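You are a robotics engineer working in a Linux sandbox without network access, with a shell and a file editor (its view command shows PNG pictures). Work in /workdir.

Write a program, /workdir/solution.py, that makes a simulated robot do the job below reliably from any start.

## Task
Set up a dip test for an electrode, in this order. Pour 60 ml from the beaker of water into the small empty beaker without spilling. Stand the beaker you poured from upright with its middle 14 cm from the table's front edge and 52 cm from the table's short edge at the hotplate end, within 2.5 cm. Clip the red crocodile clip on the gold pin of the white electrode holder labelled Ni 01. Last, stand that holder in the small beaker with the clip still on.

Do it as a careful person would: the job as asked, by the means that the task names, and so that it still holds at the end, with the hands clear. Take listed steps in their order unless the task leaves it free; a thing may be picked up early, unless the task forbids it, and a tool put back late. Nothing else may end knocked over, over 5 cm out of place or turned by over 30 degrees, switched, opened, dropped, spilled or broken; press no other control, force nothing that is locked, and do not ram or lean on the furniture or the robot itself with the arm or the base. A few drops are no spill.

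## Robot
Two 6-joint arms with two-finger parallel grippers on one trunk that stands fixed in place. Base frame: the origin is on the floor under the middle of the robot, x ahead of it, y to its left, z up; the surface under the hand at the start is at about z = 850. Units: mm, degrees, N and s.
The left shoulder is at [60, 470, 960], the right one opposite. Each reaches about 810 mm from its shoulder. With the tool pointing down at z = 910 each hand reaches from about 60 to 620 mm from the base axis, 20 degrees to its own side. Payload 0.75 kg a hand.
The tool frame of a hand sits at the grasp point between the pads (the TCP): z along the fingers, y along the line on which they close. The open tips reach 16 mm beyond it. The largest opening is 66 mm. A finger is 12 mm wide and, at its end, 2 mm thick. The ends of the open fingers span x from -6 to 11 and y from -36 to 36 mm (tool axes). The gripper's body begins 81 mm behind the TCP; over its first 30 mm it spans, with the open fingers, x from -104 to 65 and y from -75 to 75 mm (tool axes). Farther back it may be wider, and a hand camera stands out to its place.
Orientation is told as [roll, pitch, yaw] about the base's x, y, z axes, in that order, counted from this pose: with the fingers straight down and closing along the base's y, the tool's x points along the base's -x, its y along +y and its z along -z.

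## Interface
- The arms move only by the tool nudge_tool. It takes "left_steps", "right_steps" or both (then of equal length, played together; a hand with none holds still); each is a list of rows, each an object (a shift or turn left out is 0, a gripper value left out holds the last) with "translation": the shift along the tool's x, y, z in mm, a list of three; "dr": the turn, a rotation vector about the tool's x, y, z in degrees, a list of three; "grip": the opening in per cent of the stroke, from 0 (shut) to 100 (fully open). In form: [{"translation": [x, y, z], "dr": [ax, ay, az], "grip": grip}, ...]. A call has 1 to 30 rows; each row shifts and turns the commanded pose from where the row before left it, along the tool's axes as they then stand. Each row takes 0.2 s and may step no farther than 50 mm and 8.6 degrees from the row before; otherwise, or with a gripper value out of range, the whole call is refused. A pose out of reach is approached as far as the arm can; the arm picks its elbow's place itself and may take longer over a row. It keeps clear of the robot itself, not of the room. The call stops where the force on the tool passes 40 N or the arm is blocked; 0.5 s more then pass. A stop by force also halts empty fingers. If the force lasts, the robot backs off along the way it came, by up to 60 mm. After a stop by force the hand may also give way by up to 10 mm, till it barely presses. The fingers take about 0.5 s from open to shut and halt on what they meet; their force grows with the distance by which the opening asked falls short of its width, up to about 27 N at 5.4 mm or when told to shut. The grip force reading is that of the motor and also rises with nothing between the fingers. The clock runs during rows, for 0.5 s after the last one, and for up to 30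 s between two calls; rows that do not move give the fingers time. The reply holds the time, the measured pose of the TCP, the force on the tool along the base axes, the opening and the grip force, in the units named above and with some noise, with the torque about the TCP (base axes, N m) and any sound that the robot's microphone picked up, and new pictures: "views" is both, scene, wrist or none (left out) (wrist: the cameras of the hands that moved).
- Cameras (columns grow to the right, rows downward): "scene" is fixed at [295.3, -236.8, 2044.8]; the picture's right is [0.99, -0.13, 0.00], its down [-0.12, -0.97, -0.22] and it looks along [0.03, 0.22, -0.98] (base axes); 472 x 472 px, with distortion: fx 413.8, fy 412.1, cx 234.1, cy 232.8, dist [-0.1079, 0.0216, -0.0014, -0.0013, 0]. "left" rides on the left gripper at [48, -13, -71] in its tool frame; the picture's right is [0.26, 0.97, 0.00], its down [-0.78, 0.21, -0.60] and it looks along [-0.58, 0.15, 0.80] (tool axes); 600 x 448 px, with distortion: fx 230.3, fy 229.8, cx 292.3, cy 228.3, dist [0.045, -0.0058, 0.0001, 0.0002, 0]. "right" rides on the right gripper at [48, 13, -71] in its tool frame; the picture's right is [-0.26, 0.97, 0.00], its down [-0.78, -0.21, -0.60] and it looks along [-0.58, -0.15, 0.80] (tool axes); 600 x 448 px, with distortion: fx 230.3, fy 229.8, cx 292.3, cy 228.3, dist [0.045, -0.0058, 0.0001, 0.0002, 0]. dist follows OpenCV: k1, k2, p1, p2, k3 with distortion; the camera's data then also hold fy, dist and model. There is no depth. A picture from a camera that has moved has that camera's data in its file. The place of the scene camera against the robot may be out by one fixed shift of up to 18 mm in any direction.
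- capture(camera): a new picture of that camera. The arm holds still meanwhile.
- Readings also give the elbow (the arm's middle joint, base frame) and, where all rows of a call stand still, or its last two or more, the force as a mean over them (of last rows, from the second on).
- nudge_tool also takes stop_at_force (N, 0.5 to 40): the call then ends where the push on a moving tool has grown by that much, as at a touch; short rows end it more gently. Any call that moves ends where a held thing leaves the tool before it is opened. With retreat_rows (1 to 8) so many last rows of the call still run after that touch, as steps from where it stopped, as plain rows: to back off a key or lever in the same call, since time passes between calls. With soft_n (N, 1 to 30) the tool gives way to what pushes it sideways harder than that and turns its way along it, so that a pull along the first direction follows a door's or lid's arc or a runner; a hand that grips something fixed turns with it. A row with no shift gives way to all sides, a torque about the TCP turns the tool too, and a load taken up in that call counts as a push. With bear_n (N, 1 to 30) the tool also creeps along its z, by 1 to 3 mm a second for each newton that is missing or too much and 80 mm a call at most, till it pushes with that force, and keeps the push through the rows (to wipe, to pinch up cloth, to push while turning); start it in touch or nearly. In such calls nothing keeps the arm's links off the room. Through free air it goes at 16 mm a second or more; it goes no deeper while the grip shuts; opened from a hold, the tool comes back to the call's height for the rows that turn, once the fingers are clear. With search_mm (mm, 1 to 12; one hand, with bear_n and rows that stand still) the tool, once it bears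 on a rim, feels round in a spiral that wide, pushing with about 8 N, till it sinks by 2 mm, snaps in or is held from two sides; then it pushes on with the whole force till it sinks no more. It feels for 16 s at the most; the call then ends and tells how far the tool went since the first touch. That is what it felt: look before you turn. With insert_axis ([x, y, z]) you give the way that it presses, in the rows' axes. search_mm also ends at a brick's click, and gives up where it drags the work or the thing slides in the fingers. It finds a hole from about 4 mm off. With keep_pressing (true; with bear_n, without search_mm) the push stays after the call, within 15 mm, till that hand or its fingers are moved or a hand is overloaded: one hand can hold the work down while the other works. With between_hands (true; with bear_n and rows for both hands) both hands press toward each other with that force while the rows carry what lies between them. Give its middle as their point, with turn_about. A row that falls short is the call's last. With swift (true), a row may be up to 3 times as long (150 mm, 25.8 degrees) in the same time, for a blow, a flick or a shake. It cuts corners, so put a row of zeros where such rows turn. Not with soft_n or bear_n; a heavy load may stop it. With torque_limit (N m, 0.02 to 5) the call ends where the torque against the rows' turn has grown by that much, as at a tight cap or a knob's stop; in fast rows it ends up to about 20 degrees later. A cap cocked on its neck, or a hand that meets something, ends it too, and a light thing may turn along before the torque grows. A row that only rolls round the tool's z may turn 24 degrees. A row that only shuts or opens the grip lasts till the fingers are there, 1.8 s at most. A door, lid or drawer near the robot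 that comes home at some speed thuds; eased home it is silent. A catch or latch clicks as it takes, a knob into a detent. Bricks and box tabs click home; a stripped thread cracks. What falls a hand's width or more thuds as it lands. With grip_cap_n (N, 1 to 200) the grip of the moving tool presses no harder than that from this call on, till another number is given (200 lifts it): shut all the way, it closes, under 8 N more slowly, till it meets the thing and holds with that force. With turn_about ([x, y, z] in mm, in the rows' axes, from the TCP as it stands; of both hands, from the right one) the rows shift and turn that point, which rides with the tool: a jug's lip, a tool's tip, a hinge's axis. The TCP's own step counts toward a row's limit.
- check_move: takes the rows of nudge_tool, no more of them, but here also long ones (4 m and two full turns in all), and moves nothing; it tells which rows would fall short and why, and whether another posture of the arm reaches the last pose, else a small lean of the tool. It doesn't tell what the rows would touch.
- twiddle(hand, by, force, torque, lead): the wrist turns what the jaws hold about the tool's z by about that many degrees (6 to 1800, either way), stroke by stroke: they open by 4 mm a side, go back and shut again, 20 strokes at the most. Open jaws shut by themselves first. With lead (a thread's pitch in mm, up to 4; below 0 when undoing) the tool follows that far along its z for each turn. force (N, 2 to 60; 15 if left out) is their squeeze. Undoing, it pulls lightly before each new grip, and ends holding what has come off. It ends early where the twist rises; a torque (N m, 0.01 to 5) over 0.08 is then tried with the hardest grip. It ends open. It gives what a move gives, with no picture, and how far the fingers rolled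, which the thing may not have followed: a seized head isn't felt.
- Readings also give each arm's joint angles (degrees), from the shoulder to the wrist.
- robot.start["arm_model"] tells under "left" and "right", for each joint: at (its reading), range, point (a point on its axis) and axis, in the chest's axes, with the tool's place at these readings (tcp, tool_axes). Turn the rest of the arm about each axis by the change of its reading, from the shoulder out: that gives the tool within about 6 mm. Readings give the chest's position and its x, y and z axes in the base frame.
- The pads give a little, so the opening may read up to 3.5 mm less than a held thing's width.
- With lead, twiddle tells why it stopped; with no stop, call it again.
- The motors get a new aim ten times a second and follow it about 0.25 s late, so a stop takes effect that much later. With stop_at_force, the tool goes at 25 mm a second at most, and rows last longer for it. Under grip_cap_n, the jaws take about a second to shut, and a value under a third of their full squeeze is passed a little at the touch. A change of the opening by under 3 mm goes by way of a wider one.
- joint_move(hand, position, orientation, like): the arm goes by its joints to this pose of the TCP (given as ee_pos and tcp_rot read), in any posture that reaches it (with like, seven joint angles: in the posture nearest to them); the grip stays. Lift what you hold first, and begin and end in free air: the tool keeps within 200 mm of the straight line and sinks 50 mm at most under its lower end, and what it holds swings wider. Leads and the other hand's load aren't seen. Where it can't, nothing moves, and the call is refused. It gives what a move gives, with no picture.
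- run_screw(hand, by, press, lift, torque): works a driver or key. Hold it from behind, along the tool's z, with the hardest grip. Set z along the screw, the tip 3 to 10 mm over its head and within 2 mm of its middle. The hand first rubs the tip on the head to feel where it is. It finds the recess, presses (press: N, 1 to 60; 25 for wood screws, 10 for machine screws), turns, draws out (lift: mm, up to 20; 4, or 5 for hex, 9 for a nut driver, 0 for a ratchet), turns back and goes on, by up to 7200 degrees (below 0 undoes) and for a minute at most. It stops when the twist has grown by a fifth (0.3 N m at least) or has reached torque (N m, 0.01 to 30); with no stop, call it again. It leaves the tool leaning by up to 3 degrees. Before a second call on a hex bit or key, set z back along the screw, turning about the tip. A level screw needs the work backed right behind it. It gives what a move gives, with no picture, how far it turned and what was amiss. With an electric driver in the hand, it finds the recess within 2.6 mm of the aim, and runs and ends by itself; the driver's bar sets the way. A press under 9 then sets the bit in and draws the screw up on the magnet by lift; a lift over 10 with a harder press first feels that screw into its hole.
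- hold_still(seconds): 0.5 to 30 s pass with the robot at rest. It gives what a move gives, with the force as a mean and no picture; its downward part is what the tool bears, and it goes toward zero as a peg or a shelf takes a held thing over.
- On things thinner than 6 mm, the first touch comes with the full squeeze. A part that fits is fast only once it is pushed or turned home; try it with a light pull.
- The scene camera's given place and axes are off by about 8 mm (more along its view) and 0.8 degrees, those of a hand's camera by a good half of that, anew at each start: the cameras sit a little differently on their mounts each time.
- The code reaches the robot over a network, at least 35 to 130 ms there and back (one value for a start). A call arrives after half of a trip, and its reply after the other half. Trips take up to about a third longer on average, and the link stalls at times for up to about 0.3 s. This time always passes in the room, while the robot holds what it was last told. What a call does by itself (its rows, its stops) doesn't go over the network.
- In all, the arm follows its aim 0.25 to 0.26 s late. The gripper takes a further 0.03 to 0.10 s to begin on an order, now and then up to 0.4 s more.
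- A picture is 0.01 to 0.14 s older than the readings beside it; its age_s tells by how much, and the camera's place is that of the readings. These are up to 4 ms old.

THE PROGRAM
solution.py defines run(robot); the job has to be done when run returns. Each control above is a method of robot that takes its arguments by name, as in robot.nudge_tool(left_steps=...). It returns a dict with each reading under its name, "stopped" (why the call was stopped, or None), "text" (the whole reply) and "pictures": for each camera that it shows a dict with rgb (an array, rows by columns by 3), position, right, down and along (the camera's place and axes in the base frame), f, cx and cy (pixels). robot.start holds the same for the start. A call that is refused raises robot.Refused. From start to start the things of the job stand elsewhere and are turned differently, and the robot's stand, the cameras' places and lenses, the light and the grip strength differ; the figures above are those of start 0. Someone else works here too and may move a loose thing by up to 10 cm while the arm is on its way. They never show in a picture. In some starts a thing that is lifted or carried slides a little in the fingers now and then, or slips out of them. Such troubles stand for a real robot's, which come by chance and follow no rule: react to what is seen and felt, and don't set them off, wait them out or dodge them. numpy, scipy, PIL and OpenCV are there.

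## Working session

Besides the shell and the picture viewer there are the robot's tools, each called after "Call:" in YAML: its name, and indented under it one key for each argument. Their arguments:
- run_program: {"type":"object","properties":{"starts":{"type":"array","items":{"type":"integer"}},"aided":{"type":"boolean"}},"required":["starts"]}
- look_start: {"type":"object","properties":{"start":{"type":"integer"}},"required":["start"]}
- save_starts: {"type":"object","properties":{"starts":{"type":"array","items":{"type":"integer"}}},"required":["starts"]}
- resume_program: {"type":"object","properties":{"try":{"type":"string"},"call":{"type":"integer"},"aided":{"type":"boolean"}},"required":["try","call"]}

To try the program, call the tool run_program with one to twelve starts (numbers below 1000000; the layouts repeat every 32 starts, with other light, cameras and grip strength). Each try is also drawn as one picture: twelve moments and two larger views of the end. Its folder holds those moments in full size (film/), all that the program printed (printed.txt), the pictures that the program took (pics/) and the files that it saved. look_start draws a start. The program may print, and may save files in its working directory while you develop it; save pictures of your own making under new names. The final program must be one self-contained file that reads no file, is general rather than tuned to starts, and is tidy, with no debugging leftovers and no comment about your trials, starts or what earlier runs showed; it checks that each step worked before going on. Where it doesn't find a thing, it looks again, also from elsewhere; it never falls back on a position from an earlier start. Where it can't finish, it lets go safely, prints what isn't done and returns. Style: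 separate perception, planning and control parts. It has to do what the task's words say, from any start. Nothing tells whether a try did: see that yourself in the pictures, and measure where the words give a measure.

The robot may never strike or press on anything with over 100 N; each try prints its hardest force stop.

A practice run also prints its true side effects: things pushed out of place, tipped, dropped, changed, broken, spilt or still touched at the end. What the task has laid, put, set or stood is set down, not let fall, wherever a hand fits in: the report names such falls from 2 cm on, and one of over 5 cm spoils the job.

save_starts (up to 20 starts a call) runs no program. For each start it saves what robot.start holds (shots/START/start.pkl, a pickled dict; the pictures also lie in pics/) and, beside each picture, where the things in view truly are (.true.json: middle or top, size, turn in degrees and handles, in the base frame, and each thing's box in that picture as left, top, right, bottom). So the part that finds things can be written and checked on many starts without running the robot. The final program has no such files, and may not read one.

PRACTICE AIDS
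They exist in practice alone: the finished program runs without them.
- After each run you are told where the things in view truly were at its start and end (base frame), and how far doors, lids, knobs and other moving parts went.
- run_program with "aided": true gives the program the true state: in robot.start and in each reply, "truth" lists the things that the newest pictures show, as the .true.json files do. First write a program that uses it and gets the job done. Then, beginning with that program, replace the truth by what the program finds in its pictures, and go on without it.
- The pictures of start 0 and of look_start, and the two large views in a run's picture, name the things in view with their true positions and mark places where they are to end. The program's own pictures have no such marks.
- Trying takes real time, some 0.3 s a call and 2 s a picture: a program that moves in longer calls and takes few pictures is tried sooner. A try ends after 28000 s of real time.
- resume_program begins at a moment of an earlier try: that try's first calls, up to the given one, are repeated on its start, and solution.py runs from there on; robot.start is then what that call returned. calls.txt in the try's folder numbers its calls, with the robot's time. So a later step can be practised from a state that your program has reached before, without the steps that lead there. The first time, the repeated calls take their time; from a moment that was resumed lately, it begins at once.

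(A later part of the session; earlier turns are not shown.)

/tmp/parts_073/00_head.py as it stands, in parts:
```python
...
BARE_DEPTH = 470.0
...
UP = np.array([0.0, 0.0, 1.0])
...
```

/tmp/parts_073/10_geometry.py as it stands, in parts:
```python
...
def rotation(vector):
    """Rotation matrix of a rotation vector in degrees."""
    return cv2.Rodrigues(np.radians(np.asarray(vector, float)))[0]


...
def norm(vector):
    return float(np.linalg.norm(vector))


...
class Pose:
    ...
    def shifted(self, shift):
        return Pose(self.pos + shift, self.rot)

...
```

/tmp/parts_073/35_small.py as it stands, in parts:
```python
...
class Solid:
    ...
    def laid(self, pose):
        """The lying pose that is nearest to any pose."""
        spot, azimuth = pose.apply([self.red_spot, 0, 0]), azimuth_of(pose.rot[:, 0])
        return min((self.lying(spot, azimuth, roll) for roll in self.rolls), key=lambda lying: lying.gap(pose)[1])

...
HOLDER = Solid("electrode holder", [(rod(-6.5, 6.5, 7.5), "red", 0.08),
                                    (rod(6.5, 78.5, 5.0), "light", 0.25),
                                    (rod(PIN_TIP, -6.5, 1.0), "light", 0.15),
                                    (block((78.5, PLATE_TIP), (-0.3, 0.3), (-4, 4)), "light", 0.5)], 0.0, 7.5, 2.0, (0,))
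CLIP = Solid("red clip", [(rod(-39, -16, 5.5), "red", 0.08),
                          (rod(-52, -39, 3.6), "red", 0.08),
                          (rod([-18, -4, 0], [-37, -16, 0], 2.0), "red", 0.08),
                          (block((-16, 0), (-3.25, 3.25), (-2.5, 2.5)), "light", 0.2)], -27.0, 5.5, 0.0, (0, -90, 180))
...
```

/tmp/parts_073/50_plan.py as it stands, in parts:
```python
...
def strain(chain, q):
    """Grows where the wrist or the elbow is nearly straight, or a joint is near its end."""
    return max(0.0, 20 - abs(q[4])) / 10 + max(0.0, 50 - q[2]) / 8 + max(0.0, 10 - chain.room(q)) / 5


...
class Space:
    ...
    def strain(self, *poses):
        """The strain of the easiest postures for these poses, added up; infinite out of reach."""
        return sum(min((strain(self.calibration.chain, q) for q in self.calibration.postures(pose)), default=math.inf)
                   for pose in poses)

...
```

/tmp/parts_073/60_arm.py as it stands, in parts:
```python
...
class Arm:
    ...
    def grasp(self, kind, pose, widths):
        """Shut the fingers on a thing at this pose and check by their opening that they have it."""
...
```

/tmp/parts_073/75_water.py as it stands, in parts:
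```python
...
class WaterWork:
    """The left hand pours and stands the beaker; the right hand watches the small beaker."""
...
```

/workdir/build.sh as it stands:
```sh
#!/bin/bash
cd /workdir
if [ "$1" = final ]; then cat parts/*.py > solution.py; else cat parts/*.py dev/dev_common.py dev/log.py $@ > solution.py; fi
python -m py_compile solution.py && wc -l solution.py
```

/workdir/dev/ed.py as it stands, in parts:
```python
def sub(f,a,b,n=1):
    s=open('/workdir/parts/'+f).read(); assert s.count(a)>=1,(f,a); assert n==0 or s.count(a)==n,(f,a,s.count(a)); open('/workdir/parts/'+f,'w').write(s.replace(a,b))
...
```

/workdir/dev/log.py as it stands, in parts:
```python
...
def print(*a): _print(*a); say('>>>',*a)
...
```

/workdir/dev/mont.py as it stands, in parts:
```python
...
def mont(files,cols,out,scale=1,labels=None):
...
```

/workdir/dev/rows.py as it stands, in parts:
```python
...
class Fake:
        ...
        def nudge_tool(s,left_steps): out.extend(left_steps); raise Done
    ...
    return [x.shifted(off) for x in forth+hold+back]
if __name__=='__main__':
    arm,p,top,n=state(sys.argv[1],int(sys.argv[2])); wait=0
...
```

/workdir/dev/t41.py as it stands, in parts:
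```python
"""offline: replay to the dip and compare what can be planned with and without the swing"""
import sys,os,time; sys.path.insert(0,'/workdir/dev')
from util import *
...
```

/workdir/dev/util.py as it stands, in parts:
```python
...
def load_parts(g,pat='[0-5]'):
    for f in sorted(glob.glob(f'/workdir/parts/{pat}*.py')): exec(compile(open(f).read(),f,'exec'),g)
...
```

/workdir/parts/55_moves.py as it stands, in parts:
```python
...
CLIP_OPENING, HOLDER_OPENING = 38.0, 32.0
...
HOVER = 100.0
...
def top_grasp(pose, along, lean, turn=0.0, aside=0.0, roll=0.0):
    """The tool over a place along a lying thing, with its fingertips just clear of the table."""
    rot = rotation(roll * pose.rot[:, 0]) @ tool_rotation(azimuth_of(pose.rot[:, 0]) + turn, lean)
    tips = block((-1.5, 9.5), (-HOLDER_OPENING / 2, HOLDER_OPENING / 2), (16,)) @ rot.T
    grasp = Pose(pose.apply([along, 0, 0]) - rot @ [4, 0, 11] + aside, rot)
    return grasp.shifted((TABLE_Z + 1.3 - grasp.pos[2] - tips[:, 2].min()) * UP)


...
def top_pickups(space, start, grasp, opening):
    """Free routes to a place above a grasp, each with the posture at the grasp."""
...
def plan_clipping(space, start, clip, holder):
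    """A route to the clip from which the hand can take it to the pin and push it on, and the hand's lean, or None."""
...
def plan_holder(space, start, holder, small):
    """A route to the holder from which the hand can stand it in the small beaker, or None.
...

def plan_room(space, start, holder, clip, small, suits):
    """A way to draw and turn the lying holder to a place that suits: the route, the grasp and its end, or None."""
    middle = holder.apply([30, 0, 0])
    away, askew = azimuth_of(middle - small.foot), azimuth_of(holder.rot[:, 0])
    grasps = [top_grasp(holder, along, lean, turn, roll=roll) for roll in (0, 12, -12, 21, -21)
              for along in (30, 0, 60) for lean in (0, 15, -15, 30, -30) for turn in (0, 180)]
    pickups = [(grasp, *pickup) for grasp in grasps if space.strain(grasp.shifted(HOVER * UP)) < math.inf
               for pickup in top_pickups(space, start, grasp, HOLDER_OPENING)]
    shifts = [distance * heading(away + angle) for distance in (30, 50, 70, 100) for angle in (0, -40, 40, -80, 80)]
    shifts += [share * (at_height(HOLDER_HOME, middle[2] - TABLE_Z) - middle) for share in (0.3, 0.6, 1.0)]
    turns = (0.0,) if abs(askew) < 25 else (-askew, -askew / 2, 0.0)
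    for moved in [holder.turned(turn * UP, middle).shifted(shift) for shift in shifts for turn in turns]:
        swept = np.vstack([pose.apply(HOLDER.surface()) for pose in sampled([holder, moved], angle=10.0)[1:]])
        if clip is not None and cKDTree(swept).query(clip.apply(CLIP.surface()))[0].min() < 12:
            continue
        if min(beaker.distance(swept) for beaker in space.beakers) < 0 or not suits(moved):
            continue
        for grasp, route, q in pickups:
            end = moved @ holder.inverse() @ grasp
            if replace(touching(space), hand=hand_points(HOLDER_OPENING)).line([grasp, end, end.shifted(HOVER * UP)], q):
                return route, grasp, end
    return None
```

View /workdir/runs/073_start289/film.png

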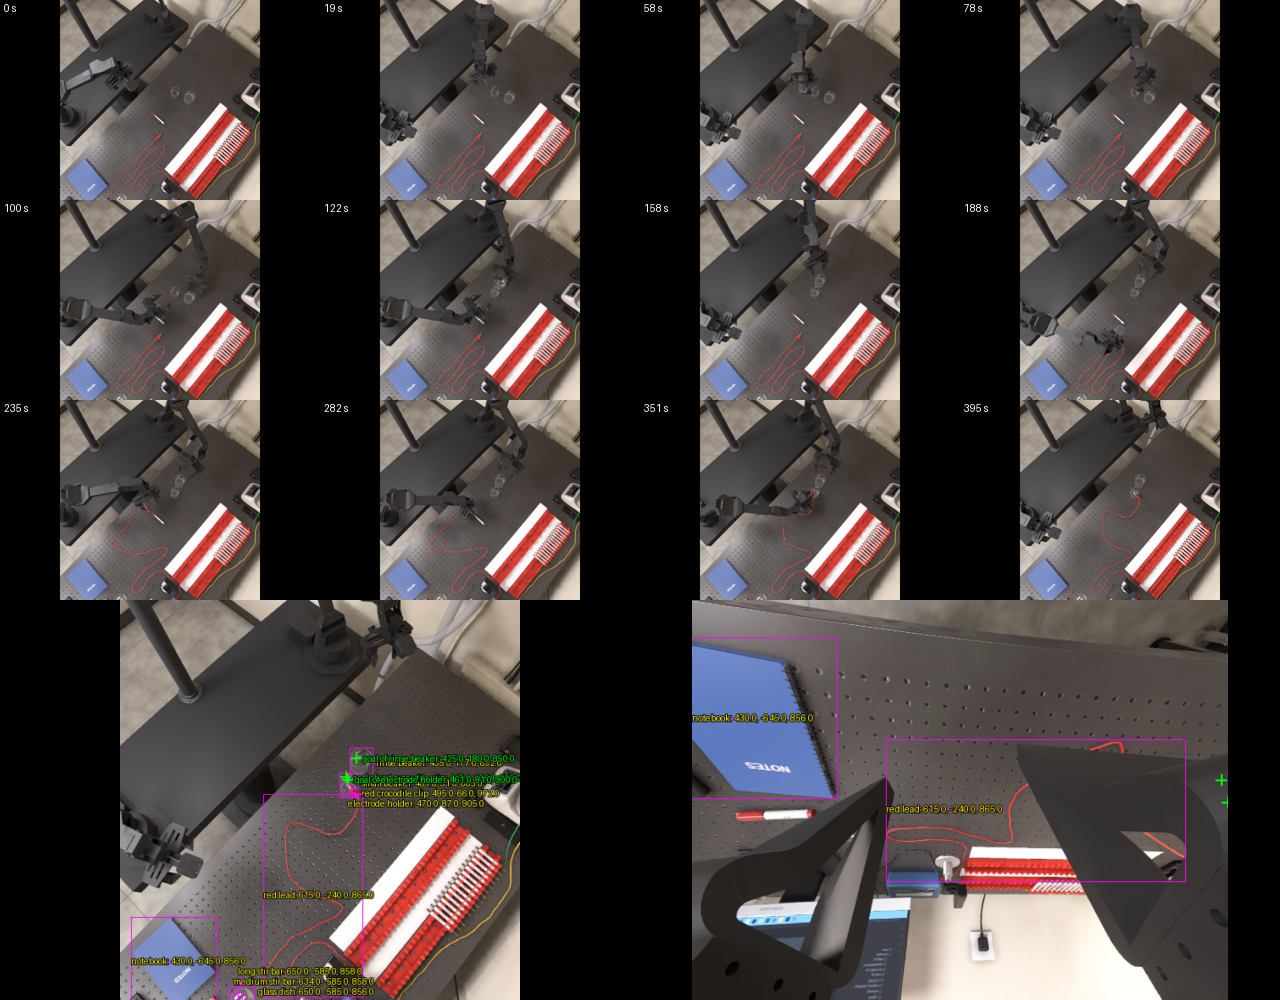

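```bash
cd /workdir && cat > dev/t42.py <<'E'
"""offline: can the holder be fetched from odd places?"""
import sys,os,time; sys.path.insert(0,'/workdir/dev')
from util import *
load_parts(globals(),'[0-9]')
space,q,holder,small,water,front=pickle.load(open('/tmp/dip_058_start241.pkl','rb'))
print(holder.pos,holder.rot,q,front,space.floor,space.back,space.calibration.values)
SH=space.calibration.values[12:]*0
front=185+12
small=replace(small,foot=np.array([355,52,850.])); water=replace(water,foot=np.array([338,215,850.]))
space=replace(space,other_arm=cKDTree([[0,2000,2000]]),beakers=[small,water],back=front+BARE_DEPTH)
def lying(kind,x,y,az,off):
    rot=rotation([0,0,az]); return kind.laid(Pose(np.array([x+12,y-12,857.])-rot@off,rot))
clip=lying(CLIP,280,-48,0,[-26,-5.5,0])
def trial(x,y,az):
    h=lying(HOLDER,x,y,az,[32.5,0,0])
    def suits(place): return plan_holder(space,q,place,small) and plan_clipping(space,q,clip,place)
    t=time.time()
    if suits(h): return 'direct'
    r=plan_room(space,q,h,clip,small,suits)
    return '%s %.0fs'%('--' if r is None else (r[2].pos-r[1].pos)[:2].round(),time.time()-t)
if __name__=='__main__':
    h=lying(HOLDER,586,-45,-48,[32.5,0,0])
    grasps=[((roll,along,lean,turn),top_grasp(h, along, lean, turn, roll=roll)) for roll in (0, 12, -12, 21, -21) for along in (30, 0, 60) for lean in (0, 15, -15, 30, -30) for turn in (0, 180)]
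    print([(k,len(list(top_pickups(space,q,g,HOLDER_OPENING)))) for k,g in grasps if space.strain(g.shifted(HOVER*UP))<math.inf])
    print(trial(586,-45,-48))
E
python dev/t42.py
```

```text
[ 422.59 -126.32  857.5 ] [[ 1.    0.    0.03]
 [-0.    1.   -0.  ]
 [-0.03  0.    1.  ]] [ 37.19  36.54  52.31  11.22 106.76  51.52] 253.0 94.0 723.0 [-1.41  0.09 -0.64  4.65 -2.44  1.94  6.65  2.53 -5.06  0.55 -0.18 -0.66  1.2   9.23 -0.95]
[]
-- 5s
```

```bash
cd /workdir && python dev/ver.py 073 304:478,10 279:282,11 280:382,79 281:473,23 282:322,131 283:409,33 284:463,82 285:449,68 286:358,25 288:422,42 289:461,91
```

```text
304 073r:0 074r:0 077r:0 079r:0 084r:0 087r:0 091r:59 092r:59 094r:59 125l:58 129r:60 131r:60 134l:59 137l:59 183l:59 188l:59 190l:60 192r:59 194r:60 214l:59 231r:64 232l:66 236l:67 240l:63
279 057r:0 075r:0 076r:0 078r:0 080r:0 085r:0 087r:0 091r:60 092r:60 094r:61 115l:0 123l:61 132l:61 136l:61 178l:61 183l:61 186l:60 207l:61 223r:67 224l:67 228l:68
280 100l:0 105l:0 112r:0 132r:0 133r:0 136r:0 138r:0 142r:0 144r:0 148r:52 149r:52 151r:53 154r:53 158r:62 159r:62 161r:62 179l:63 181l:65 184l:62 187l:61 196l:61 199l:61 243l:61 249l:62 251l:62 273l:62 290r:67 291l:68 294l:74 297l:85 299l:70
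281 073r:0 074r:0 077r:0 079r:0 083r:0 084r:0 088r:61 089r:61 092r:61 115l:61 118l:58 121l:58 125r:61 130l:58 133l:59 178l:59 184l:60 186l:60 187r:61 207l:60 223r:0 224l:68 228l:0 232l:65
282 071r:0 072r:0 075r:0 077r:0 082r:0 085r:0 089r:58 090r:58 092r:58 117l:0 121l:57 130l:57 133l:57 178l:57 184l:57 186l:57 207l:58 229r:65 230l:63 233l:67 235l:0
283 072r:0 073r:0 076r:0 078r:0 082r:0 090r:0 094r:56 095r:56 097r:56 122l:57 126l:53 135l:53 138l:53 199l:53 205l:54 207l:55 234l:54 253r:61 254l:61 257l:0 260l:0 262l:62
284 072r:0 073r:0 075r:0 077r:0 082r:0 088r:0 092r:62 093r:62 095r:62 118l:62 121l:58 124l:58 128r:60 133l:58 136l:58 182l:58 187l:61 190l:60 191r:62 216l:59 231r:65 232l:67 235l:0 238l:66 240l:64
285 070r:0 071r:0 089l:0 094l:0 099l:0 105r:0 124r:0 125r:0 127r:0 129r:0 134r:0 136r:0 139r:59 140r:59 143r:59 171l:58 180l:59 183l:59 226l:59 232l:61 234l:61 235r:59 257l:60 277r:95 278l:67 281l:0 283l:0
286 073r:0 074r:0 076r:0 079r:0 083r:0 084r:0 088r:64 090r:63 092r:64 114l:63 120l:62 129l:62 133l:61 173l:61 178l:62 181l:62 208l:62 230r:70 231l:69 234l:0
288 051r:0 071r:0 072r:0 075r:0 077r:0 081r:0 084r:0 087r:61 089r:61 091r:61 119l:56 123r:0 128l:56 131l:56 170r:61 173l:57 179l:57 181l:58 203l:57 221r:67 222l:63 226l:0 228l:0 230l:0
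289 075r:0 077r:0 082r:0 083r:0 087r:58 088r:60 090r:63 112l:59 114l:59 117l:58 120l:57 129l:57 132l:57 169l:59 173r:59 179r:58 184l:57 188l:58 225l:57 231l:59 233l:58 260l:58 278r:62 280l:65 283r:64 284l:65 287l:70 289l:64 292l:64
```

```bash
cd /workdir && cat > /tmp/t43.py <<'E'
import sys; sys.path.insert(0,'/workdir/dev')
from t42 import *
print(space.calibration.chain.shoulder, space.calibration.chain.hand, norm(space.calibration.chain.upper), space.calibration.chain.forearm)
h=lying(HOLDER,586,-45,-48,[32.5,0,0])
t=time.time()
for skew in (0,25,40,55):
  for lean in (15,30,45,55):
    out=[]
    for roll in (0,12,-12,21,-21):
      for along in (0,30,60,80):
        for turn in (skew,skew+180):
          for s in (1,-1):
            g=top_grasp(h,along,s*lean,turn,roll=roll)
            if space.strain(g.shifted(HOVER*UP))<math.inf:
                out.append((roll,along,turn,s,len(list(top_pickups(space,q,g,HOLDER_OPENING)))))
    print(skew,lean,len(out),sum(o[-1]>0 for o in out),[o for o in out if o[-1]][:6])
print(time.time()-t)
E
python /tmp/t43.py; grep -n "^HOLDER\|^PIN_TIP\|^CLIP\b" -A6 parts/30_things.py parts/35_small.py | head -70
```

```text
parts/35_small.py:86:PIN_TIP, PLATE_TIP, CLIPPED = -26.5, 91.5, -14.5
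parts/35_small.py:87:HOLDER = Solid("electrode holder", [(rod(-6.5, 6.5, 7.5), "red", 0.08),
parts/35_small.py-88-                                    (rod(6.5, 78.5, 5.0), "light", 0.25),
parts/35_small.py-89-                                    (rod(PIN_TIP, -6.5, 1.0), "light", 0.15),
parts/35_small.py-90-                                    (block((78.5, PLATE_TIP), (-0.3, 0.3), (-4, 4)), "light", 0.5)], 0.0, 7.5, 2.0, (0,))
parts/35_small.py:91:CLIP = Solid("red clip", [(rod(-39, -16, 5.5), "red", 0.08),
parts/35_small.py-92-                          (rod(-52, -39, 3.6), "red", 0.08),
parts/35_small.py-93-                          (rod([-18, -4, 0], [-37, -16, 0], 2.0), "red", 0.08),
parts/35_small.py-94-                          (block((-16, 0), (-3.25, 3.25), (-2.5, 2.5)), "light", 0.2)], -27.0, 5.5, 0.0, (0, -90, 180))
parts/35_small.py-95-LYING = np.array([[1, 0, 0, 0, 0, 0], [0, 1, 0, 0, 0, 0], [0, 0, 0, 0, 0, 1.5]])
parts/35_small.py-96-LEANING = np.array([[1, 0, 0, 0, 0, 0], [0, 1, 0, 0, 0, 0], [0, 0, 0, 0.7, 0, 0], [0, 0, 0, 0, 0.7, 0]])
parts/35_small.py-97-Traceback (most recent call last):
  File "/tmp/t43.py", line 2, in <module>
    from t42 import *
  File "/workdir/dev/t42.py", line 5, in <module>
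    space,q,holder,small,water,front=pickle.load(open('/tmp/dip_058_start241.pkl','rb'))
                                     ~~~~~~~~~~~^^^^^^^^^^^^^^^^^^^^^^^^^^^^^^^^^^^^^^^^
AttributeError: Can't get attribute 'Space' on <module '__main__' from '/tmp/t43.py'>
```

```bash
cd /workdir && sed -i "s/^from t42 import \*/exec(open('\/workdir\/dev\/t42.py').read().split(\"if __name__\")[0])/" /tmp/t43.py && python /tmp/t43.py
```

```text
[ 422.59 -126.32  857.5 ] [[ 1.    0.    0.03]
 [-0.    1.   -0.  ]
 [-0.03  0.    1.  ]] [ 37.19  36.54  52.31  11.22 106.76  51.52] 253.0 94.0 723.0 [-1.41  0.09 -0.64  4.65 -2.44  1.94  6.65  2.53 -5.06  0.55 -0.18 -0.66  1.2   9.23 -0.95]
[  60.1 -469.8  960.2] 199.710840967635 305.8563207135807 299.94736204874346
0 15 0 0 []
0 30 0 0 []
0 45 0 0 []
0 55 0 0 []
25 15 6 6 [(21, 0, 25, 1, 2), (21, 0, 205, -1, 2), (21, 30, 25, 1, 2), (21, 30, 205, -1, 2), (21, 60, 205, -1, 2), (21, 80, 205, -1, 2)]
25 30 8 4 [(21, 0, 25, 1, 2), (21, 30, 25, 1, 2), (21, 60, 25, 1, 2), (21, 80, 25, 1, 2)]
25 45 16 4 [(12, 0, 25, 1, 2), (12, 30, 25, 1, 2), (12, 60, 25, 1, 2), (12, 80, 25, 1, 2)]
25 55 16 0 []
40 15 8 6 [(21, 0, 40, 1, 2), (21, 0, 220, -1, 2), (21, 30, 40, 1, 2), (21, 30, 220, -1, 2), (21, 60, 220, -1, 2), (21, 80, 220, -1, 2)]
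40 30 16 12 [(12, 0, 40, 1, 2), (12, 0, 220, -1, 2), (12, 30, 40, 1, 2), (12, 30, 220, -1, 2), (12, 60, 40, 1, 2), (12, 60, 220, -1, 2)]
40 45 24 12 [(0, 0, 40, 1, 2), (0, 0, 220, -1, 2), (0, 30, 40, 1, 2), (0, 30, 220, -1, 2), (0, 60, 40, 1, 2), (0, 60, 220, -1, 2)]
40 55 29 6 [(0, 0, 40, 1, 2), (0, 30, 40, 1, 2), (0, 60, 40, 1, 2), (0, 80, 40, 1, 2), (-12, 60, 40, 1, 2), (-12, 80, 40, 1, 2)]
55 15 8 6 [(21, 0, 55, 1, 2), (21, 0, 235, -1, 2), (21, 30, 55, 1, 2), (21, 30, 235, -1, 2), (21, 60, 235, -1, 2), (21, 80, 235, -1, 2)]
55 30 16 12 [(12, 0, 55, 1, 2), (12, 0, 235, -1, 2), (12, 30, 55, 1, 2), (12, 30, 235, -1, 2), (12, 60, 55, 1, 2), (12, 60, 235, -1, 2)]
55 45 28 16 [(0, 0, 55, 1, 2), (0, 0, 235, -1, 2), (0, 30, 55, 1, 2), (0, 30, 235, -1, 2), (0, 60, 55, 1, 2), (0, 60, 235, -1, 2)]
55 55 38 14 [(0, 0, 55, 1, 2), (0, 30, 55, 1, 2), (0, 60, 55, 1, 2), (0, 80, 55, 1, 2), (-12, 0, 55, 1, 2), (-12, 30, 55, 1, 2)]
6.088305473327637
```

```bash
cd /workdir && python - <<'E'
import sys; sys.path.insert(0,'dev')
from ed import sub
sub('55_moves.py','''def plan_room(space, start, holder, clip, small, suits):
''','''def drawing_pickups(space, start, holder):
    """Grasps of the lying holder with their routes and postures; askew ones only where no square one is in reach."""
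    for turns in ((0, 180), (25, 205, -25, 155)):
        grasps = [top_grasp(holder, along, lean, turn, roll=roll) for roll in (0, 12, -12, 21, -21)
                  for along in (30, 0, 60) for lean in (0, 15, -15, 30, -30) for turn in turns]
        pickups = [(grasp, *pickup) for grasp in grasps if space.strain(grasp.shifted(HOVER * UP)) < math.inf
                   for pickup in top_pickups(space, start, grasp, HOLDER_OPENING)]
        if pickups:
            break
    return pickups


def plan_room(space, start, holder, clip, small, suits):
''')
sub('55_moves.py','''    grasps = [top_grasp(holder, along, lean, turn, roll=roll) for roll in (0, 12, -12, 21, -21)
              for along in (30, 0, 60) for lean in (0, 15, -15, 30, -30) for turn in (0, 180)]
    pickups = [(grasp, *pickup) for grasp in grasps if space.strain(grasp.shifted(HOVER * UP)) < math.inf
               for pickup in top_pickups(space, start, grasp, HOLDER_OPENING)]
    shifts = [distance''','''    pickups = drawing_pickups(space, start, holder)
    shifts = [distance''')
E
cat > /tmp/t44.py <<'E'
import sys; sys.path.insert(0,'/workdir/dev')
exec(open('/workdir/dev/t42.py').read().split("if __name__")[0])
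x,y=int(sys.argv[1]),int(sys.argv[2])
print(x,y,' || '.join('%d: %s'%(az,trial(x,y,az)) for az in (-135,-90,-48,0,45,90,180)))
E
nproc; for p in "586 -45" "560 20" "590 -140" "520 -45" "500 40" "300 -130"; do (python /tmp/t44.py $p | tail -1) & done; wait; cat dev/dev_common.py | head -70; ls dev/e*.py; cat dev/e23.py
```

```text
2
300 -130 -135: [-13. -32.] 16s || -90: [ -3. -25.] 18s || -48: direct || 0: direct || 45: direct || 90: direct || 180: direct
560 20 -135: [-117. -141.] 8s || -90: [-131. -123.] 8s || -48: -- 10s || 0: [ 31. -39.] 2s || 45: [22.  4.] 2s || 90: [ -3. -11.] 1s || 180: [-145. -124.] 11s
500 40 -135: [-110. -178.] 8s || -90: [ -57. -105.] 8s || -48: [  -4. -124.] 7s || 0: [ 66. -75.] 5s || 45: [ 19. -22.] 3s || 90: direct || 180: [-101. -131.] 12s
520 -45 -135: [-24. -73.] 22s || -90: [ 18. -28.] 7s || -48: [ 29. -16.] 4s || 0: direct || 45: direct || 90: direct || 180: [ 10. -20.] 9s
586 -45 -135: [-184.  -88.] 14s || -90: [-143.  -89.] 13s || -48: [  6. -52.] 4s || 0: direct || 45: direct || 90: [ -9. -16.] 5s || 180: [-122.  -50.] 9s
590 -140 -135: [-42. -91.] 25s || -90: [-15. -34.] 7s || -48: [ 22. -25.] 6s || 0: direct || 45: direct || 90: [-7. 15.] 4s || 180: [-21. -33.] 7s
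import pickle
np.set_printoptions(precision=1,suppress=True,linewidth=170)
SH=np.array([12.5,-12.5,0])
def pack(d):
    d=dict(d); d['pictures']={k:dict(p,rgb=cv2.imencode('.png',p['rgb'])[1]) for k,p in (d.get('pictures') or {}).items()}; return d
def unpack(d):
    d=dict(d); d['pictures']={k:dict(p,rgb=cv2.imdecode(p['rgb'],1)) for k,p in d['pictures'].items()}; return d
REC=[]
REPLAY=None
class Spy:
    """dev: remembers the newest truth, records and replays"""
    def __init__(s,robot):
        s.r=robot; s.Refused=robot.Refused; s.truth={}; s.n=0; s.old=[]
        if REPLAY: s.old=pickle.load(open(f'/workdir/runs/{REPLAY[0]}/rec.pkl','rb'))[:REPLAY[1]+1]
        s.start=unpack(s.old[0][1]) if s.old else robot.start
        REC.append(('start',pack(s.start))); s.note(s.start)
    def note(s,d):
        for t in d.get('truth') or []:
            if t['name']=='electrode holder' and t['centre'][0]>700: continue
            s.truth[t['name']]=t
    def __getattr__(s,k):
        def f(**kw):
            s.n+=1
            if s.n<len(s.old):
                assert s.old[s.n][0]==k,(s.n,k,s.old[s.n][0]); d=unpack(s.old[s.n][1])
                if s.n==len(s.old)-1: print('------ live from here')
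            else: d=getattr(s.r,k)(**kw)
            REC.append((k,pack(d))); s.note(d)
            if d.get('stopped') or 'heard' in d.get('text',''): print('  !!',s.n,d.get('stopped'),d.get('heard'),[l for l in d['text'].split('\n') if 'heard' in l])
            return d
        return f
    def at(s,name): return np.array(s.truth[name]['centre'])+SH
VIEWS=[]
def keep(v,tag,**k):
    ok,b=cv2.imencode('.png',v.rgb)
    VIEWS.append(dict(tag=tag,png=b,pos=v.pose.pos,rot=v.pose.rot,focal=v.focal,centre=v.centre,dist=v.dist,free=np.packbits(v.free),tool=(v.tool.pos,v.tool.rot) if hasattr(v,'tool') else None,anchored=getattr(v,'anchored',None),**k)); return v
def dumpviews(): pickle.dump(VIEWS,open('views.pkl','wb')); pickle.dump(REC,open('rec.pkl','wb'))
dev/e1.py
dev/e10.py
dev/e11.py
dev/e12.py
dev/e13.py
dev/e14.py
dev/e15.py
dev/e16.py
dev/e17.py
dev/e18.py
dev/e19.py
dev/e2.py
dev/e20.py
dev/e21.py
dev/e22.py
dev/e23.py
dev/e3.py
dev/e4.py
dev/e5.py
dev/e6.py
dev/e7.py
dev/e8.py
dev/e9.py
dev/ed.py
# release experiments
VARIANT=(30,None)
STOP=False
class Done(BaseException): pass
def where(tag):
    RB.capture(camera='left')
    say(tag,[(RB.truth[n]['centre'],RB.truth[n]['tilt']) for n in ('red crocodile clip','electrode holder','small beaker')])
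    _print(tag,RB.n,[(RB.truth[n]['centre'],RB.truth[n]['tilt']) for n in ('red crocodile clip','electrode holder','small beaker')])
def stand_in(self, poses):
    arm = self.arm
    over, down, aside, away = poses
    arm.move(over, speed=30, turn_speed=15)
    arm.move(down.shifted(10 * UP), speed=30)
    arm.settle(down.shifted(10 * UP))
    arm.move(down, speed=10)
    where('down')
    arm.release(22.0, HOLDER_OPENING)
    where('released')
    self.way_back = []
    arm.move(aside, away, speed=30, turn_speed=15)
    where('away')
    self.bench.withdraw(arm)
    where('withdrawn')
    if STOP: raise Done
ElectrodeWork.stand_in=stand_in
_run2=run
def run(robot):
    try: _run2(robot)
    except Done: pass
```

```bash
cd /workdir && cat > dev/e24.py <<'E'
# resume without the water work
class Restart:
    def __init__(s,robot):
        s.r=robot; s.Refused=robot.Refused
        start=dict(pickle.load(open('/workdir/shots/0/start.pkl','rb')))
        model=robot.start.get('arm_model') or start['arm_model']
        d=dict(robot.nudge_tool(left_steps=[{'grip':100}],right_steps=[{'grip':100}]))
        d['pictures']={c:robot.capture(camera=c)['pictures'][c] for c in ('left','right')}
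        d['arm_model']=model; d.setdefault('chest position',start['chest position'])
        d['truth']=robot.capture(camera='scene').get('truth')
        s.start=d
    def __getattr__(s,k): return getattr(s.r,k)
WaterWork.pour=lambda w:None
_run2=run
def run(robot): _run2(Restart(robot))
E
tail -12 dev/log.py; ./build.sh dev/e24.py
```

```text
wrap_method(Arm,'touch_down',lambda arm,r,d:say('  touched down: asked %.1f, foot at %.1f'%(d,(arm.pose@arm.held).pos[2]-TABLE_Z),arm.reply[arm.side+"_wrist_force"]))
wrap_function('clip_on_pin',lambda r,t,views,h:say('  clip on pin %.1fs'%t,'%.2f'%r[1],r[0].pos))
wrap_function('holder_in_beaker',lambda r,t,views,s:say('  in beaker %.1fs'%t,'%.2f'%r[1],vs(HOLDER,r[0])))
wrap_function('water_in',lambda r,t,views,b:say('  water',b.kind.name,'v%d'%(len(VIEWS)-1),'%.1f'%r,'tilt',RB.truth.get('rinse beaker',{}).get('tilt')))
wrap_function('with_spout',lambda r,t,views,b:say('  spout %.0f lead %.3f'%(r[0].spout,r[1])))
for _n in ('plan_pour','plan_pour_from_hand','plan_turn','plan_room','plan_clipping','plan_holder','plan_dip'):
    wrap_function(_n,lambda r,t,*a,_n=_n,**k:caller(3).count('plan')==0 and 'suits' not in caller(3) and say(_n,'%.1fs'%t,'NONE' if r is None else [('dir',x.direction,'hold',x.held.inverse().pos[2].round(),round(azimuth_of(x.held.inverse().rot[:,2]))) if isinstance(x,Pour) else x for x in r if isinstance(x,(Pour,int,float))]))
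def run(robot):
    global RB
    RB=Spy(robot)
    try: _run(RB)
    finally: dumpviews(); print('calls',RB.n,'views',len(VIEWS))
2410 solution.py
```

Call:
resume_program:
  try: "073_start287"
  call: 152
  aided: true

```text
start 287: the program ran to its end; ended at 518 s after 163 calls; force stops 0; side effects: none; picture: runs/075_start287/film.png
truly, at the start (base frame, mm): rinse beaker middle [402.0, 236.0, 892.0], turned 33.0 degrees; small beaker middle [386.0, 24.0, 886.0], turned -68.0 degrees; optical table front edge top [325.0, 130.0, 850.0], turned -90.0 degrees; red crocodile clip middle [471.0, -121.0, 855.0], turned 0.0 degrees; electrode holder middle [391.0, -40.0, 856.0], turned -90.0 degrees; red lead middle [545.0, -312.0, 852.0]
truly, at the end (base frame, mm): rinse beaker middle [326.0, 227.0, 892.0], turned 30.0 degrees; small beaker middle [343.0, 64.0, 886.0], turned -68.0 degrees; optical table front edge top [325.0, 130.0, 850.0], turned -90.0 degrees; red crocodile clip middle [280.0, -48.0, 856.0], turned -95.0 degrees; electrode holder middle [586.0, -45.0, 857.0], turned -138.0 degrees; paper strip middle [648.0, 32.0, 850.0], its own corners [[618.0, 304.0, 850.0], [619.0, -240.0, 850.0], [677.0, -240.0, 850.0], [676.0, 304.0, 850.0]], 100% lying open; paper strip middle [771.0, 20.0, 850.0], its own corners [[745.0, 292.0, 850.0], [744.0, -252.0, 850.0], [798.0, -252.0, 850.0], [799.0, 292.0, 850.0]], 100% lying open; red lead middle [481.0, -270.0, 852.0]; webcam middle [689.0, -298.0, 909.0], turned -90.0 degrees; electrode holder middle [839.0, 14.0, 870.0], turned 90.0 degrees; electrode holder middle [839.0, 32.0, 870.0], turned 90.0 degrees; electrode holder middle [839.0, 50.0, 870.0], turned 90.0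 degrees; electrode holder middle [839.0, 67.0, 870.0], turned -90.0 degrees; electrode holder middle [839.0, 84.0, 870.0], turned -90.0 degrees; electrode holder middle [839.0, 103.0, 870.0], turned 90.0 degrees; electrode holder middle [839.0, 120.0, 870.0], turned -90.0 degrees
truly, parts that move: heat knob turns from 0 (shut) to 280 (open) degrees: 0 at the start, 0 to 0 on the way, 0 at the end; stirring speed knob turns from 0 (shut) to 280 (open) degrees: 0 at the start, 0 to 0 on the way, 0 at the end; potentiostat power button slides from 0 (shut) to 2 (open) mm: -0 at the start, -0 to -0 on the way, -0 at the end; potentiostat run button slides from 0 (shut) to 2 (open) mm: -0 at the start, -0 to -0 on the way, -0 at the end
Could not clip the red clip on the holder's pin: the red clip is nowhere to be seen.
Could not clip the red clip on the holder's pin: the electrode holder isn't where it was.
Could not clip the red clip on the holder's pin: the electrode holder isn't where it was.
Could not clip the red clip on the holder's pin: the electrode holder isn't where it was.
Could not clip the red clip on the holder's pin: the electrode holder isn't where it was.
Could not clip the red clip on the holder's pin: the electrode holder isn't where it was.
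Not done: clip the red clip on the holder's pin; stand the holder in the small beaker; see that the beaker is still at its place; take the hands back.
calls 159 views 75
```

```bash
cd /workdir; cat runs/075_start287/log.txt | cut -c1-220 | head -70; ls runs/075_start287/pics/*right.png | awk -F/ '{print $4}' | tr '\n' ' '
```

```text
[13] left calibrated [ -0.8   0.3   0.3   2.6  -0.5  -3.2   1.9   2.4  -6.3  -0.4  -0.1   0.2 -12.9  15.3   1.8] [-12.3  11.9   0. ] [138, 153, 196, 184, 227, 246]
[22] right calibrated [  0.4   0.   -0.3  -1.5   0.3   0.6  -2.    2.7   3.2  -0.3   0.   -0.1 -12.3 -10.   -1. ] [-11.7 -11.6   0. ] [207, 197, 161, 206, 227]
[23] edges 178.0 763.0 SH [-12.5  13.2   0. ] [-11.7  13.4   0. ]
[23]     beaker of water 0.30 err [ 0.3 -0.6  0. ] tilt 0.0/0 az 0/30.0
[23]     small beaker 0.24 err [ 0.  -1.  -0.5] tilt 0.0/0 az 0/-68.0
[23]     electrode holder 0.34 err [ 0.6 -1.3 -0.6] tilt 88.0/88 az 124/-138.0
[23]     red clip 0.15 err [ 253.9 -335.7    5. ] tilt 90.0/90 az -88/-95.0
[26]   refit attempt/stand/locate v11 holes 204 0.35 by [1.3 0.8] err [1.7 0.3 0. ] tilt 0.0/0 az 0/30.0
[28]   spout 30 lead 0.099
[30]   spout 28 lead 0.079
[30]   water beaker of water v13 92.3 tilt 0
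[30]   refit stand/locate/examine v13 holes 228 0.44 by [-0.8 -0.7] err [-0.3 -0.8  0. ] tilt 0.0/0 az 28/30.0
[30] located left beaker of water 0.34 err [ 0.5 -0.1  0. ] tilt 0.0/0 az 28/30.0 ml 92.3
[36]   refit clip_on/locate_holder/locate v15 holes 142 0.38 by [0.8 1. ] err [ 0.8 -0.7 -0.6] tilt 88.0/88 az 125/-138.0
[36] located right electrode holder 0.38 err [ 0.8 -0.7 -0.6] tilt 88.0/88 az 125/-138.0 
[38]   clip on pin 0.2s 0.04 [-14.8   2.9  -2.6]
[40]   refit attempt/clip_on/locate v17 holes 185 0.15 by [ 2.1 -3.7] err [ 256.  -339.5    5. ] tilt 90.0/90 az -88/-95.0
[46]   refit attempt/clip_on/locate v20 holes 184 0.15 by [-1.9  1.8] err [ 187.7 -209.3    5. ] tilt 90.0/90 az 59/-95.0
[48]   refit attempt/clip_on/locate v21 holes 181 0.15 by [-4.1  6.8] err [ 272.8 -203.3    5. ] tilt 90.0/90 az 81/-95.0
[58]   refit attempt/clip_on/locate v26 holes 190 0.13 by [-4.2 -5.4] err [ 280.7 -133.4    5. ] tilt 90.0/90 az 93/-95.0
[60]   refit attempt/clip_on/locate v27 holes 187 0.10 by [-5.   1.8] err [ 282.  -126.1   -0.5] tilt 90.0/90 az 87/-95.0
[62]   refit attempt/clip_on/locate v28 holes 150 0.25 by [ 2.1 -0.9] err [1.6 6.7 5. ] tilt 90.0/90 az 0/-95.0
[62] >>> Could not clip the red clip on the holder's pin: the red clip is nowhere to be seen.
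[68]   refit clip_on/locate_holder/locate v30 holes 152 0.38 by [ 0.2 -0.1] err [ 1.1 -0.9 -0.6] tilt 88.0/88 az 125/-138.0
[68] located right electrode holder 0.38 err [ 1.1 -0.9 -0.6] tilt 88.0/88 az 125/-138.0 
[70]   clip on pin 0.2s 0.04 [-15.6   4.4   1.2]
[72]   refit attempt/clip_on/locate v32 holes 191 0.15 by [ 2.4 -3.6] err [ 256.2 -339.3    5. ] tilt 90.0/90 az -88/-95.0
[78]   refit attempt/clip_on/locate v35 holes 190 0.13 by [0.6 4. ] err [ 183.7 -216.9    5. ] tilt 90.0/90 az 58/-95.0
[80]   refit attempt/clip_on/locate v36 holes 175 0.13 by [ 2.1 -3.4] err [ 182.1 -224.6    5. ] tilt 90.0/90 az 52/-95.0
[90]   refit attempt/clip_on/locate v41 holes 196 0.14 by [-3.5 -4.6] err [ 280.4 -148.6    5. ] tilt 90.0/90 az 86/-95.0
[92]   refit attempt/clip_on/locate v42 holes 171 0.13 by [ 2.3 -6.6] err [ 282.8 -158.8    5. ] tilt 90.0/90 az -94/-95.0
[94]   refit attempt/clip_on/locate v43 holes 163 0.29 by [ 2.  -2.2] err [1.3 5.5 5. ] tilt 90.0/90 az 0/-95.0
[94] located right red clip 0.29 err [1.3 5.5 5. ] tilt 90.0/90 az 0/-95.0 
[95]   refit clip_on/watched_small/small_stays v44 holes 136 0.23 by [ 0.7 -1.1] err [ 0.7 -2.1 -0.5] tilt 0.0/0 az 0/-68.0
[95] plan_room 1.1s []
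[98]   refit pick_up/check_small/small_stays v45 holes 141 0.28 by [ 0.4 -0.9] err [ 0.4 -1.9 -0.5] tilt 0.0/0 az 0/-68.0
[99]   refit draw_holder/pick_up/seen_again v46 holes 86 0.09 by [-1.7 -3.1] err [ 0.6 -3.2 -0.6] tilt 88.0/88 az 123/-138.0
[99] >>> Could not clip the red clip on the holder's pin: the electrode holder isn't where it was.
[105]   refit clip_on/locate_holder/locate v48 holes 139 0.38 by [-0.2  0.1] err [ 0.8 -0.8 -0.6] tilt 88.0/88 az 125/-138.0
[105] located right electrode holder 0.38 err [ 0.8 -0.8 -0.6] tilt 88.0/88 az 125/-138.0 
[107]   clip on pin 0.2s 0.04 [-16.    4.8   1.1]
[109]   refit attempt/clip_on/locate v50 holes 98 0.27 by [-0.3 -2. ] err [1.1 5.5 5. ] tilt 90.0/90 az -4/-95.0
[109] located right red clip 0.27 err [1.1 5.5 5. ] tilt 90.0/90 az -4/-95.0 
[110]   refit clip_on/watched_small/small_stays v51 holes 132 0.21 by [ 0.8 -1.2] err [ 0.8 -2.2 -0.5] tilt 0.0/0 az 0/-68.0
[110] plan_room 1.2s []
[113]   refit pick_up/check_small/small_stays v52 holes 135 0.27 by [ 0.4 -1.2] err [ 0.4 -2.2 -0.5] tilt 0.0/0 az 0/-68.0
[114]   refit draw_holder/pick_up/seen_again v53 holes 90 0.05 by [5.8 2.9] err [ 4.5  0.4 -0.6] tilt 88.0/88 az 130/-138.0
[114] >>> Could not clip the red clip on the holder's pin: the electrode holder isn't where it was.
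[120]   refit clip_on/locate_holder/locate v55 holes 146 0.39 by [ 0.1 -0.1] err [ 1.  -0.8 -0.6] tilt 88.0/88 az 125/-138.0
[120] located right electrode holder 0.39 err [ 1.  -0.8 -0.6] tilt 88.0/88 az 125/-138.0 
[122]   clip on pin 0.2s 0.04 [-15.5   4.7   0.9]
[124]   refit attempt/clip_on/locate v57 holes 94 0.27 by [0.4 1.3] err [1.4 5.8 5. ] tilt 90.0/90 az -2/-95.0
[124] located right red clip 0.27 err [1.4 5.8 5. ] tilt 90.0/90 az -2/-95.0 
[125]   refit clip_on/watched_small/small_stays v58 holes 137 0.22 by [ 0.9 -0.6] err [ 0.9 -1.6 -0.5] tilt 0.0/0 az 0/-68.0
[125] plan_room 1.2s []
[128]   refit pick_up/check_small/small_stays v59 holes 138 0.29 by [ 0.4 -0.6] err [ 0.4 -1.6 -0.5] tilt 0.0/0 az 0/-68.0
[129]   refit draw_holder/pick_up/seen_again v60 holes 89 0.08 by [-0.8 -2.1] err [ 1.1 -2.4 -0.6] tilt 88.0/88 az 123/-138.0
[129] >>> Could not clip the red clip on the holder's pin: the electrode holder isn't where it was.
[135]   refit clip_on/locate_holder/locate v62 holes 143 0.38 by [0. 0.] err [ 1.  -0.9 -0.6] tilt 88.0/88 az 125/-138.0
[135] located right electrode holder 0.38 err [ 1.  -0.9 -0.6] tilt 88.0/88 az 125/-138.0 
[137]   clip on pin 0.2s 0.04 [-15.    3.   -2.1]
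[139]   refit attempt/clip_on/locate v64 holes 95 0.27 by [0.2 0.3] err [1.7 5.9 5. ] tilt 90.0/90 az -1/-95.0
[139] located right red clip 0.27 err [1.7 5.9 5. ] tilt 90.0/90 az -1/-95.0 
[140]   refit clip_on/watched_small/small_stays v65 holes 128 0.19 by [ 0.6 -1.2] err [ 0.7 -2.2 -0.5] tilt 0.0/0 az 0/-68.0
[140] plan_room 1.2s []
[143]   refit pick_up/check_small/small_stays v66 holes 132 0.26 by [ 0.2 -1.1] err [ 0.3 -2.1 -0.5] tilt 0.0/0 az 0/-68.0
[144]   refit draw_holder/pick_up/seen_again v67 holes 92 0.04 by [-4.7 -4.3] err [-1.3 -3.6 -0.6] tilt 88.0/88 az 120/-138.0
[144] >>> Could not clip the red clip on the holder's pin: the electrode holder isn't where it was.
[150]   refit clip_on/locate_holder/locate v69 holes 138 0.39 by [-0.1 -0.1] err [ 1.  -0.9 -0.6] tilt 88.0/88 az 125/-138.0
[150] located right electrode holder 0.39 err [ 1.  -0.9 -0.6] tilt 88.0/88 az 125/-138.0 
185_right.png 203_right.png 206_right.png 208_right.png 210_right.png 226_right.png 228_right.png 230_right.png 232_right.png 234_right.png 237_right.png 239_right.png 241_right.png 243_right.png 245_right.png 247_right.png 250_right.png 252_right.png 254_right.png 260_right.png 262_right.png 265_right.png 267_right.png 269_right.png 271_right.png 273_right.png 275_right.png 277_right.png 279_right.png 282_right.png 284_right.png 286_right.png 288_right.png 294_right.png 300_right.png 302_right.png 304_right.png 310_right.png 316_right.png 318_right.png 320_right.png 326_right.png 332_right.png 334_right.png 336_right.png 342_right.png 348_right.png 350_right.png 352_right.png 357_right.png 
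```

```bash
cd /workdir && python - <<'E'
import sys,pickle,cv2; sys.path.insert(0,'dev')
from mont import mont
V=pickle.load(open('runs/075_start287/views.pkl','rb'))
ids=[15,16,43,46,50,53]
mont([cv2.imdecode(V[i]['png'],1)[:,:,::-1].copy() for i in ids],3,'view/a.png',0.85,ids)
E
sed -n 1,85p parts/35_small.py
```

```text
# ---- the electrode holder and the clip

def rod(start, end, radius, end_radius=None):
    """Points on the two ends of a round rod."""
    start, end = [np.array(point if np.ndim(point) else [point, 0, 0], float) for point in (start, end)]
    across = np.array([np.cross(UP, unit(end - start)), UP])
    ring = np.array([heading(angle)[:2] for angle in range(0, 360, 15)]) @ across
    return np.vstack([start + radius * ring, end + (end_radius or radius) * ring])


def block(xs, ys, zs):
    return np.array([[x, y, z] for x in xs for y in ys for z in zs], float)


@dataclass(eq=False)
class Solid:
    """An opaque thing's convex parts, each with the channel and contrast of its outline. x runs along it."""

    name: str
    parts: list
    red_spot: float
    height: float
    dip: float
    rolls: tuple

    CLEAR_FIT = 0.26

    def lying(self, spot, azimuth, roll=0.0):
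        """Its pose as it lies on the table with its red part over the spot."""
        rot = rotation(azimuth * UP) @ rotation([0, self.dip, 0]) @ rotation([roll, 0, 0])
        return Pose(at_height(spot, self.height) - self.red_spot * rot[:, 0], rot)

    def laid(self, pose):
        """The lying pose that is nearest to any pose."""
        spot, azimuth = pose.apply([self.red_spot, 0, 0]), azimuth_of(pose.rot[:, 0])
        return min((self.lying(spot, azimuth, roll) for roll in self.rolls), key=lambda lying: lying.gap(pose)[1])

    def hide(self, view, pose):
        """Leave out the part of a picture that the thing covers."""
        for points, _, _ in self.parts:
            cv2.fillConvexPoly(view.free, cv2.convexHull(np.round(view.project(pose.apply(points))).astype(np.int32)), 0)

    def surface(self):
        return np.vstack([np.linspace(*np.split(points, 2), 7).reshape(-1, 3)[::2] for points, _, _ in self.parts])

    def lines(self, eye):
        ahead = unit(-eye)
        aside = unit(np.cross(ahead, [0.6, 0.8, 0.01]))
        axes = np.array([aside, np.cross(ahead, aside)])

        def flat(points):
            return (points - eye) @ axes.T / ((points - eye) @ ahead)[:, None]

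        hulls = [ConvexHull(flat(points)) for points, _, _ in self.parts]
        lines = []
        for (points, channel, contrast), hull in zip(self.parts, hulls):
            corners = points[np.append(hull.vertices, hull.vertices[0])]
            sides = np.diff(corners, axis=0)
            lengths = np.linalg.norm(sides, axis=1)
            places = np.interp(np.arange(0.7, lengths.sum(), 1.5), np.cumsum([0, *lengths]), np.arange(len(corners)))
            side = places.astype(int)
            samples = corners[side] + (places - side)[:, None] * sides[side]
            free = np.ones(len(samples), bool)
            for (_, other_channel, _), other in zip(self.parts, hulls):
                if other is not hull and (channel != "red" or other_channel == "red"):
                    free &= (flat(samples) @ other.equations[:, :2].T + other.equations[:, 2]).max(1) > 0.4 / norm(eye)
            if free.any():
                lines.append(Line(samples[free], (sides / lengths[:, None])[side[free]], channel, contrast))
        return lines

    def candidates(self, views, centre, half):
        """The ways in which the pictures may show this thing lying in a square of the table."""
        patch = level_patch(centre, half, 1.0, self.height)
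        seen = [view.sees(patch) / ((patch - view.pose.pos) ** 2).sum(-1) for view in views]
        red = sum(weight * np.clip(view.sample(view.channels["red"], patch), 0, 0.5) for view, weight in zip(views, seen))
        found = []
        for spot in patch[peaks(blurred(red / (sum(seen) + 1e-7), 4.0), 4, 15)]:
            poses = [self.lying(spot, azimuth, roll) for roll in self.rolls for azimuth in range(0, 360, 10)]
            scores = [outline_scores(views, self, pose, pose.pos[None], pose.rot[None], 2.0)[0][0] for pose in poses]
            found += [Lying(self, poses[index]).refitted(views, 5.0) for index in np.argsort(scores)[-2:]]
        return found
```

View /workdir/view/a.png

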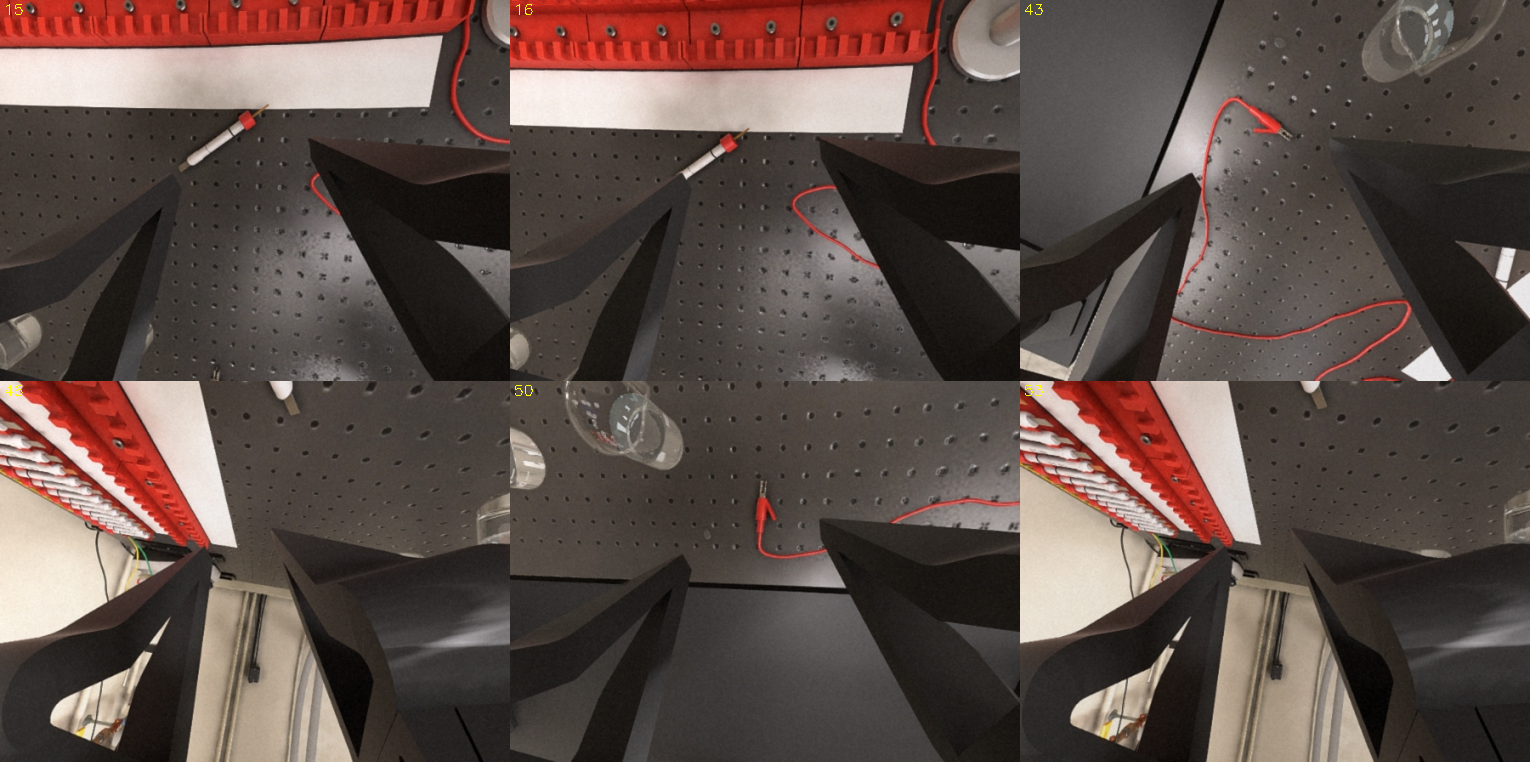

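```bash
cd /workdir && grep -n "def sees" -B14 -A14 parts/20_view.py
```

```text
37-        lens = np.array([[self.focal[0], 0, self.centre[0]], [0, self.focal[1], self.centre[1]], [0, 0, 1]])
38-        flat = cv2.undistortPointsIter(np.asarray(pixels, float).reshape(-1, 1, 2), lens, self.dist,
39-                                       None, None, (cv2.TERM_CRITERIA_COUNT, 20, 0))[:, 0]
40-        return np.column_stack([flat, np.ones(len(flat))])
41-
42-    def rays(self, pixels):
43-        return self.local_rays(pixels) @ self.pose.rot.T
44-
45-    def on_level(self, pixels, height):
46-        """Where the rays through these pixels meet the level plane this high above the table."""
47-        rays = self.rays(pixels)
48-        reach = (TABLE_Z + height - self.pose.pos[2]) / np.minimum(rays[:, 2], -1e-3)
49-        return self.pose.pos + rays * reach[:, None]
50-
51:    def sees(self, points):
52-        """Which points lie in the picture and clear of the camera's own fingers."""
53-        return pick(self.free, self.project(points), cv2.INTER_NEAREST, cv2.BORDER_CONSTANT) > 0
54-
55-    def sample(self, image, points):
56-        return pick(image, self.project(points))
57-
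58-    def edges(self, channel, sigma):
59-        if (channel, sigma) not in self.fields:
60-            self.fields[channel, sigma] = edge_field(self.channels[channel], sigma)
61-        return self.fields[channel, sigma]
62-
63-
64-def pick(image, pixels, how=cv2.INTER_LINEAR, border=cv2.BORDER_REPLICATE):
65-    """Values of an image at an array of pixels of any shape."""
```

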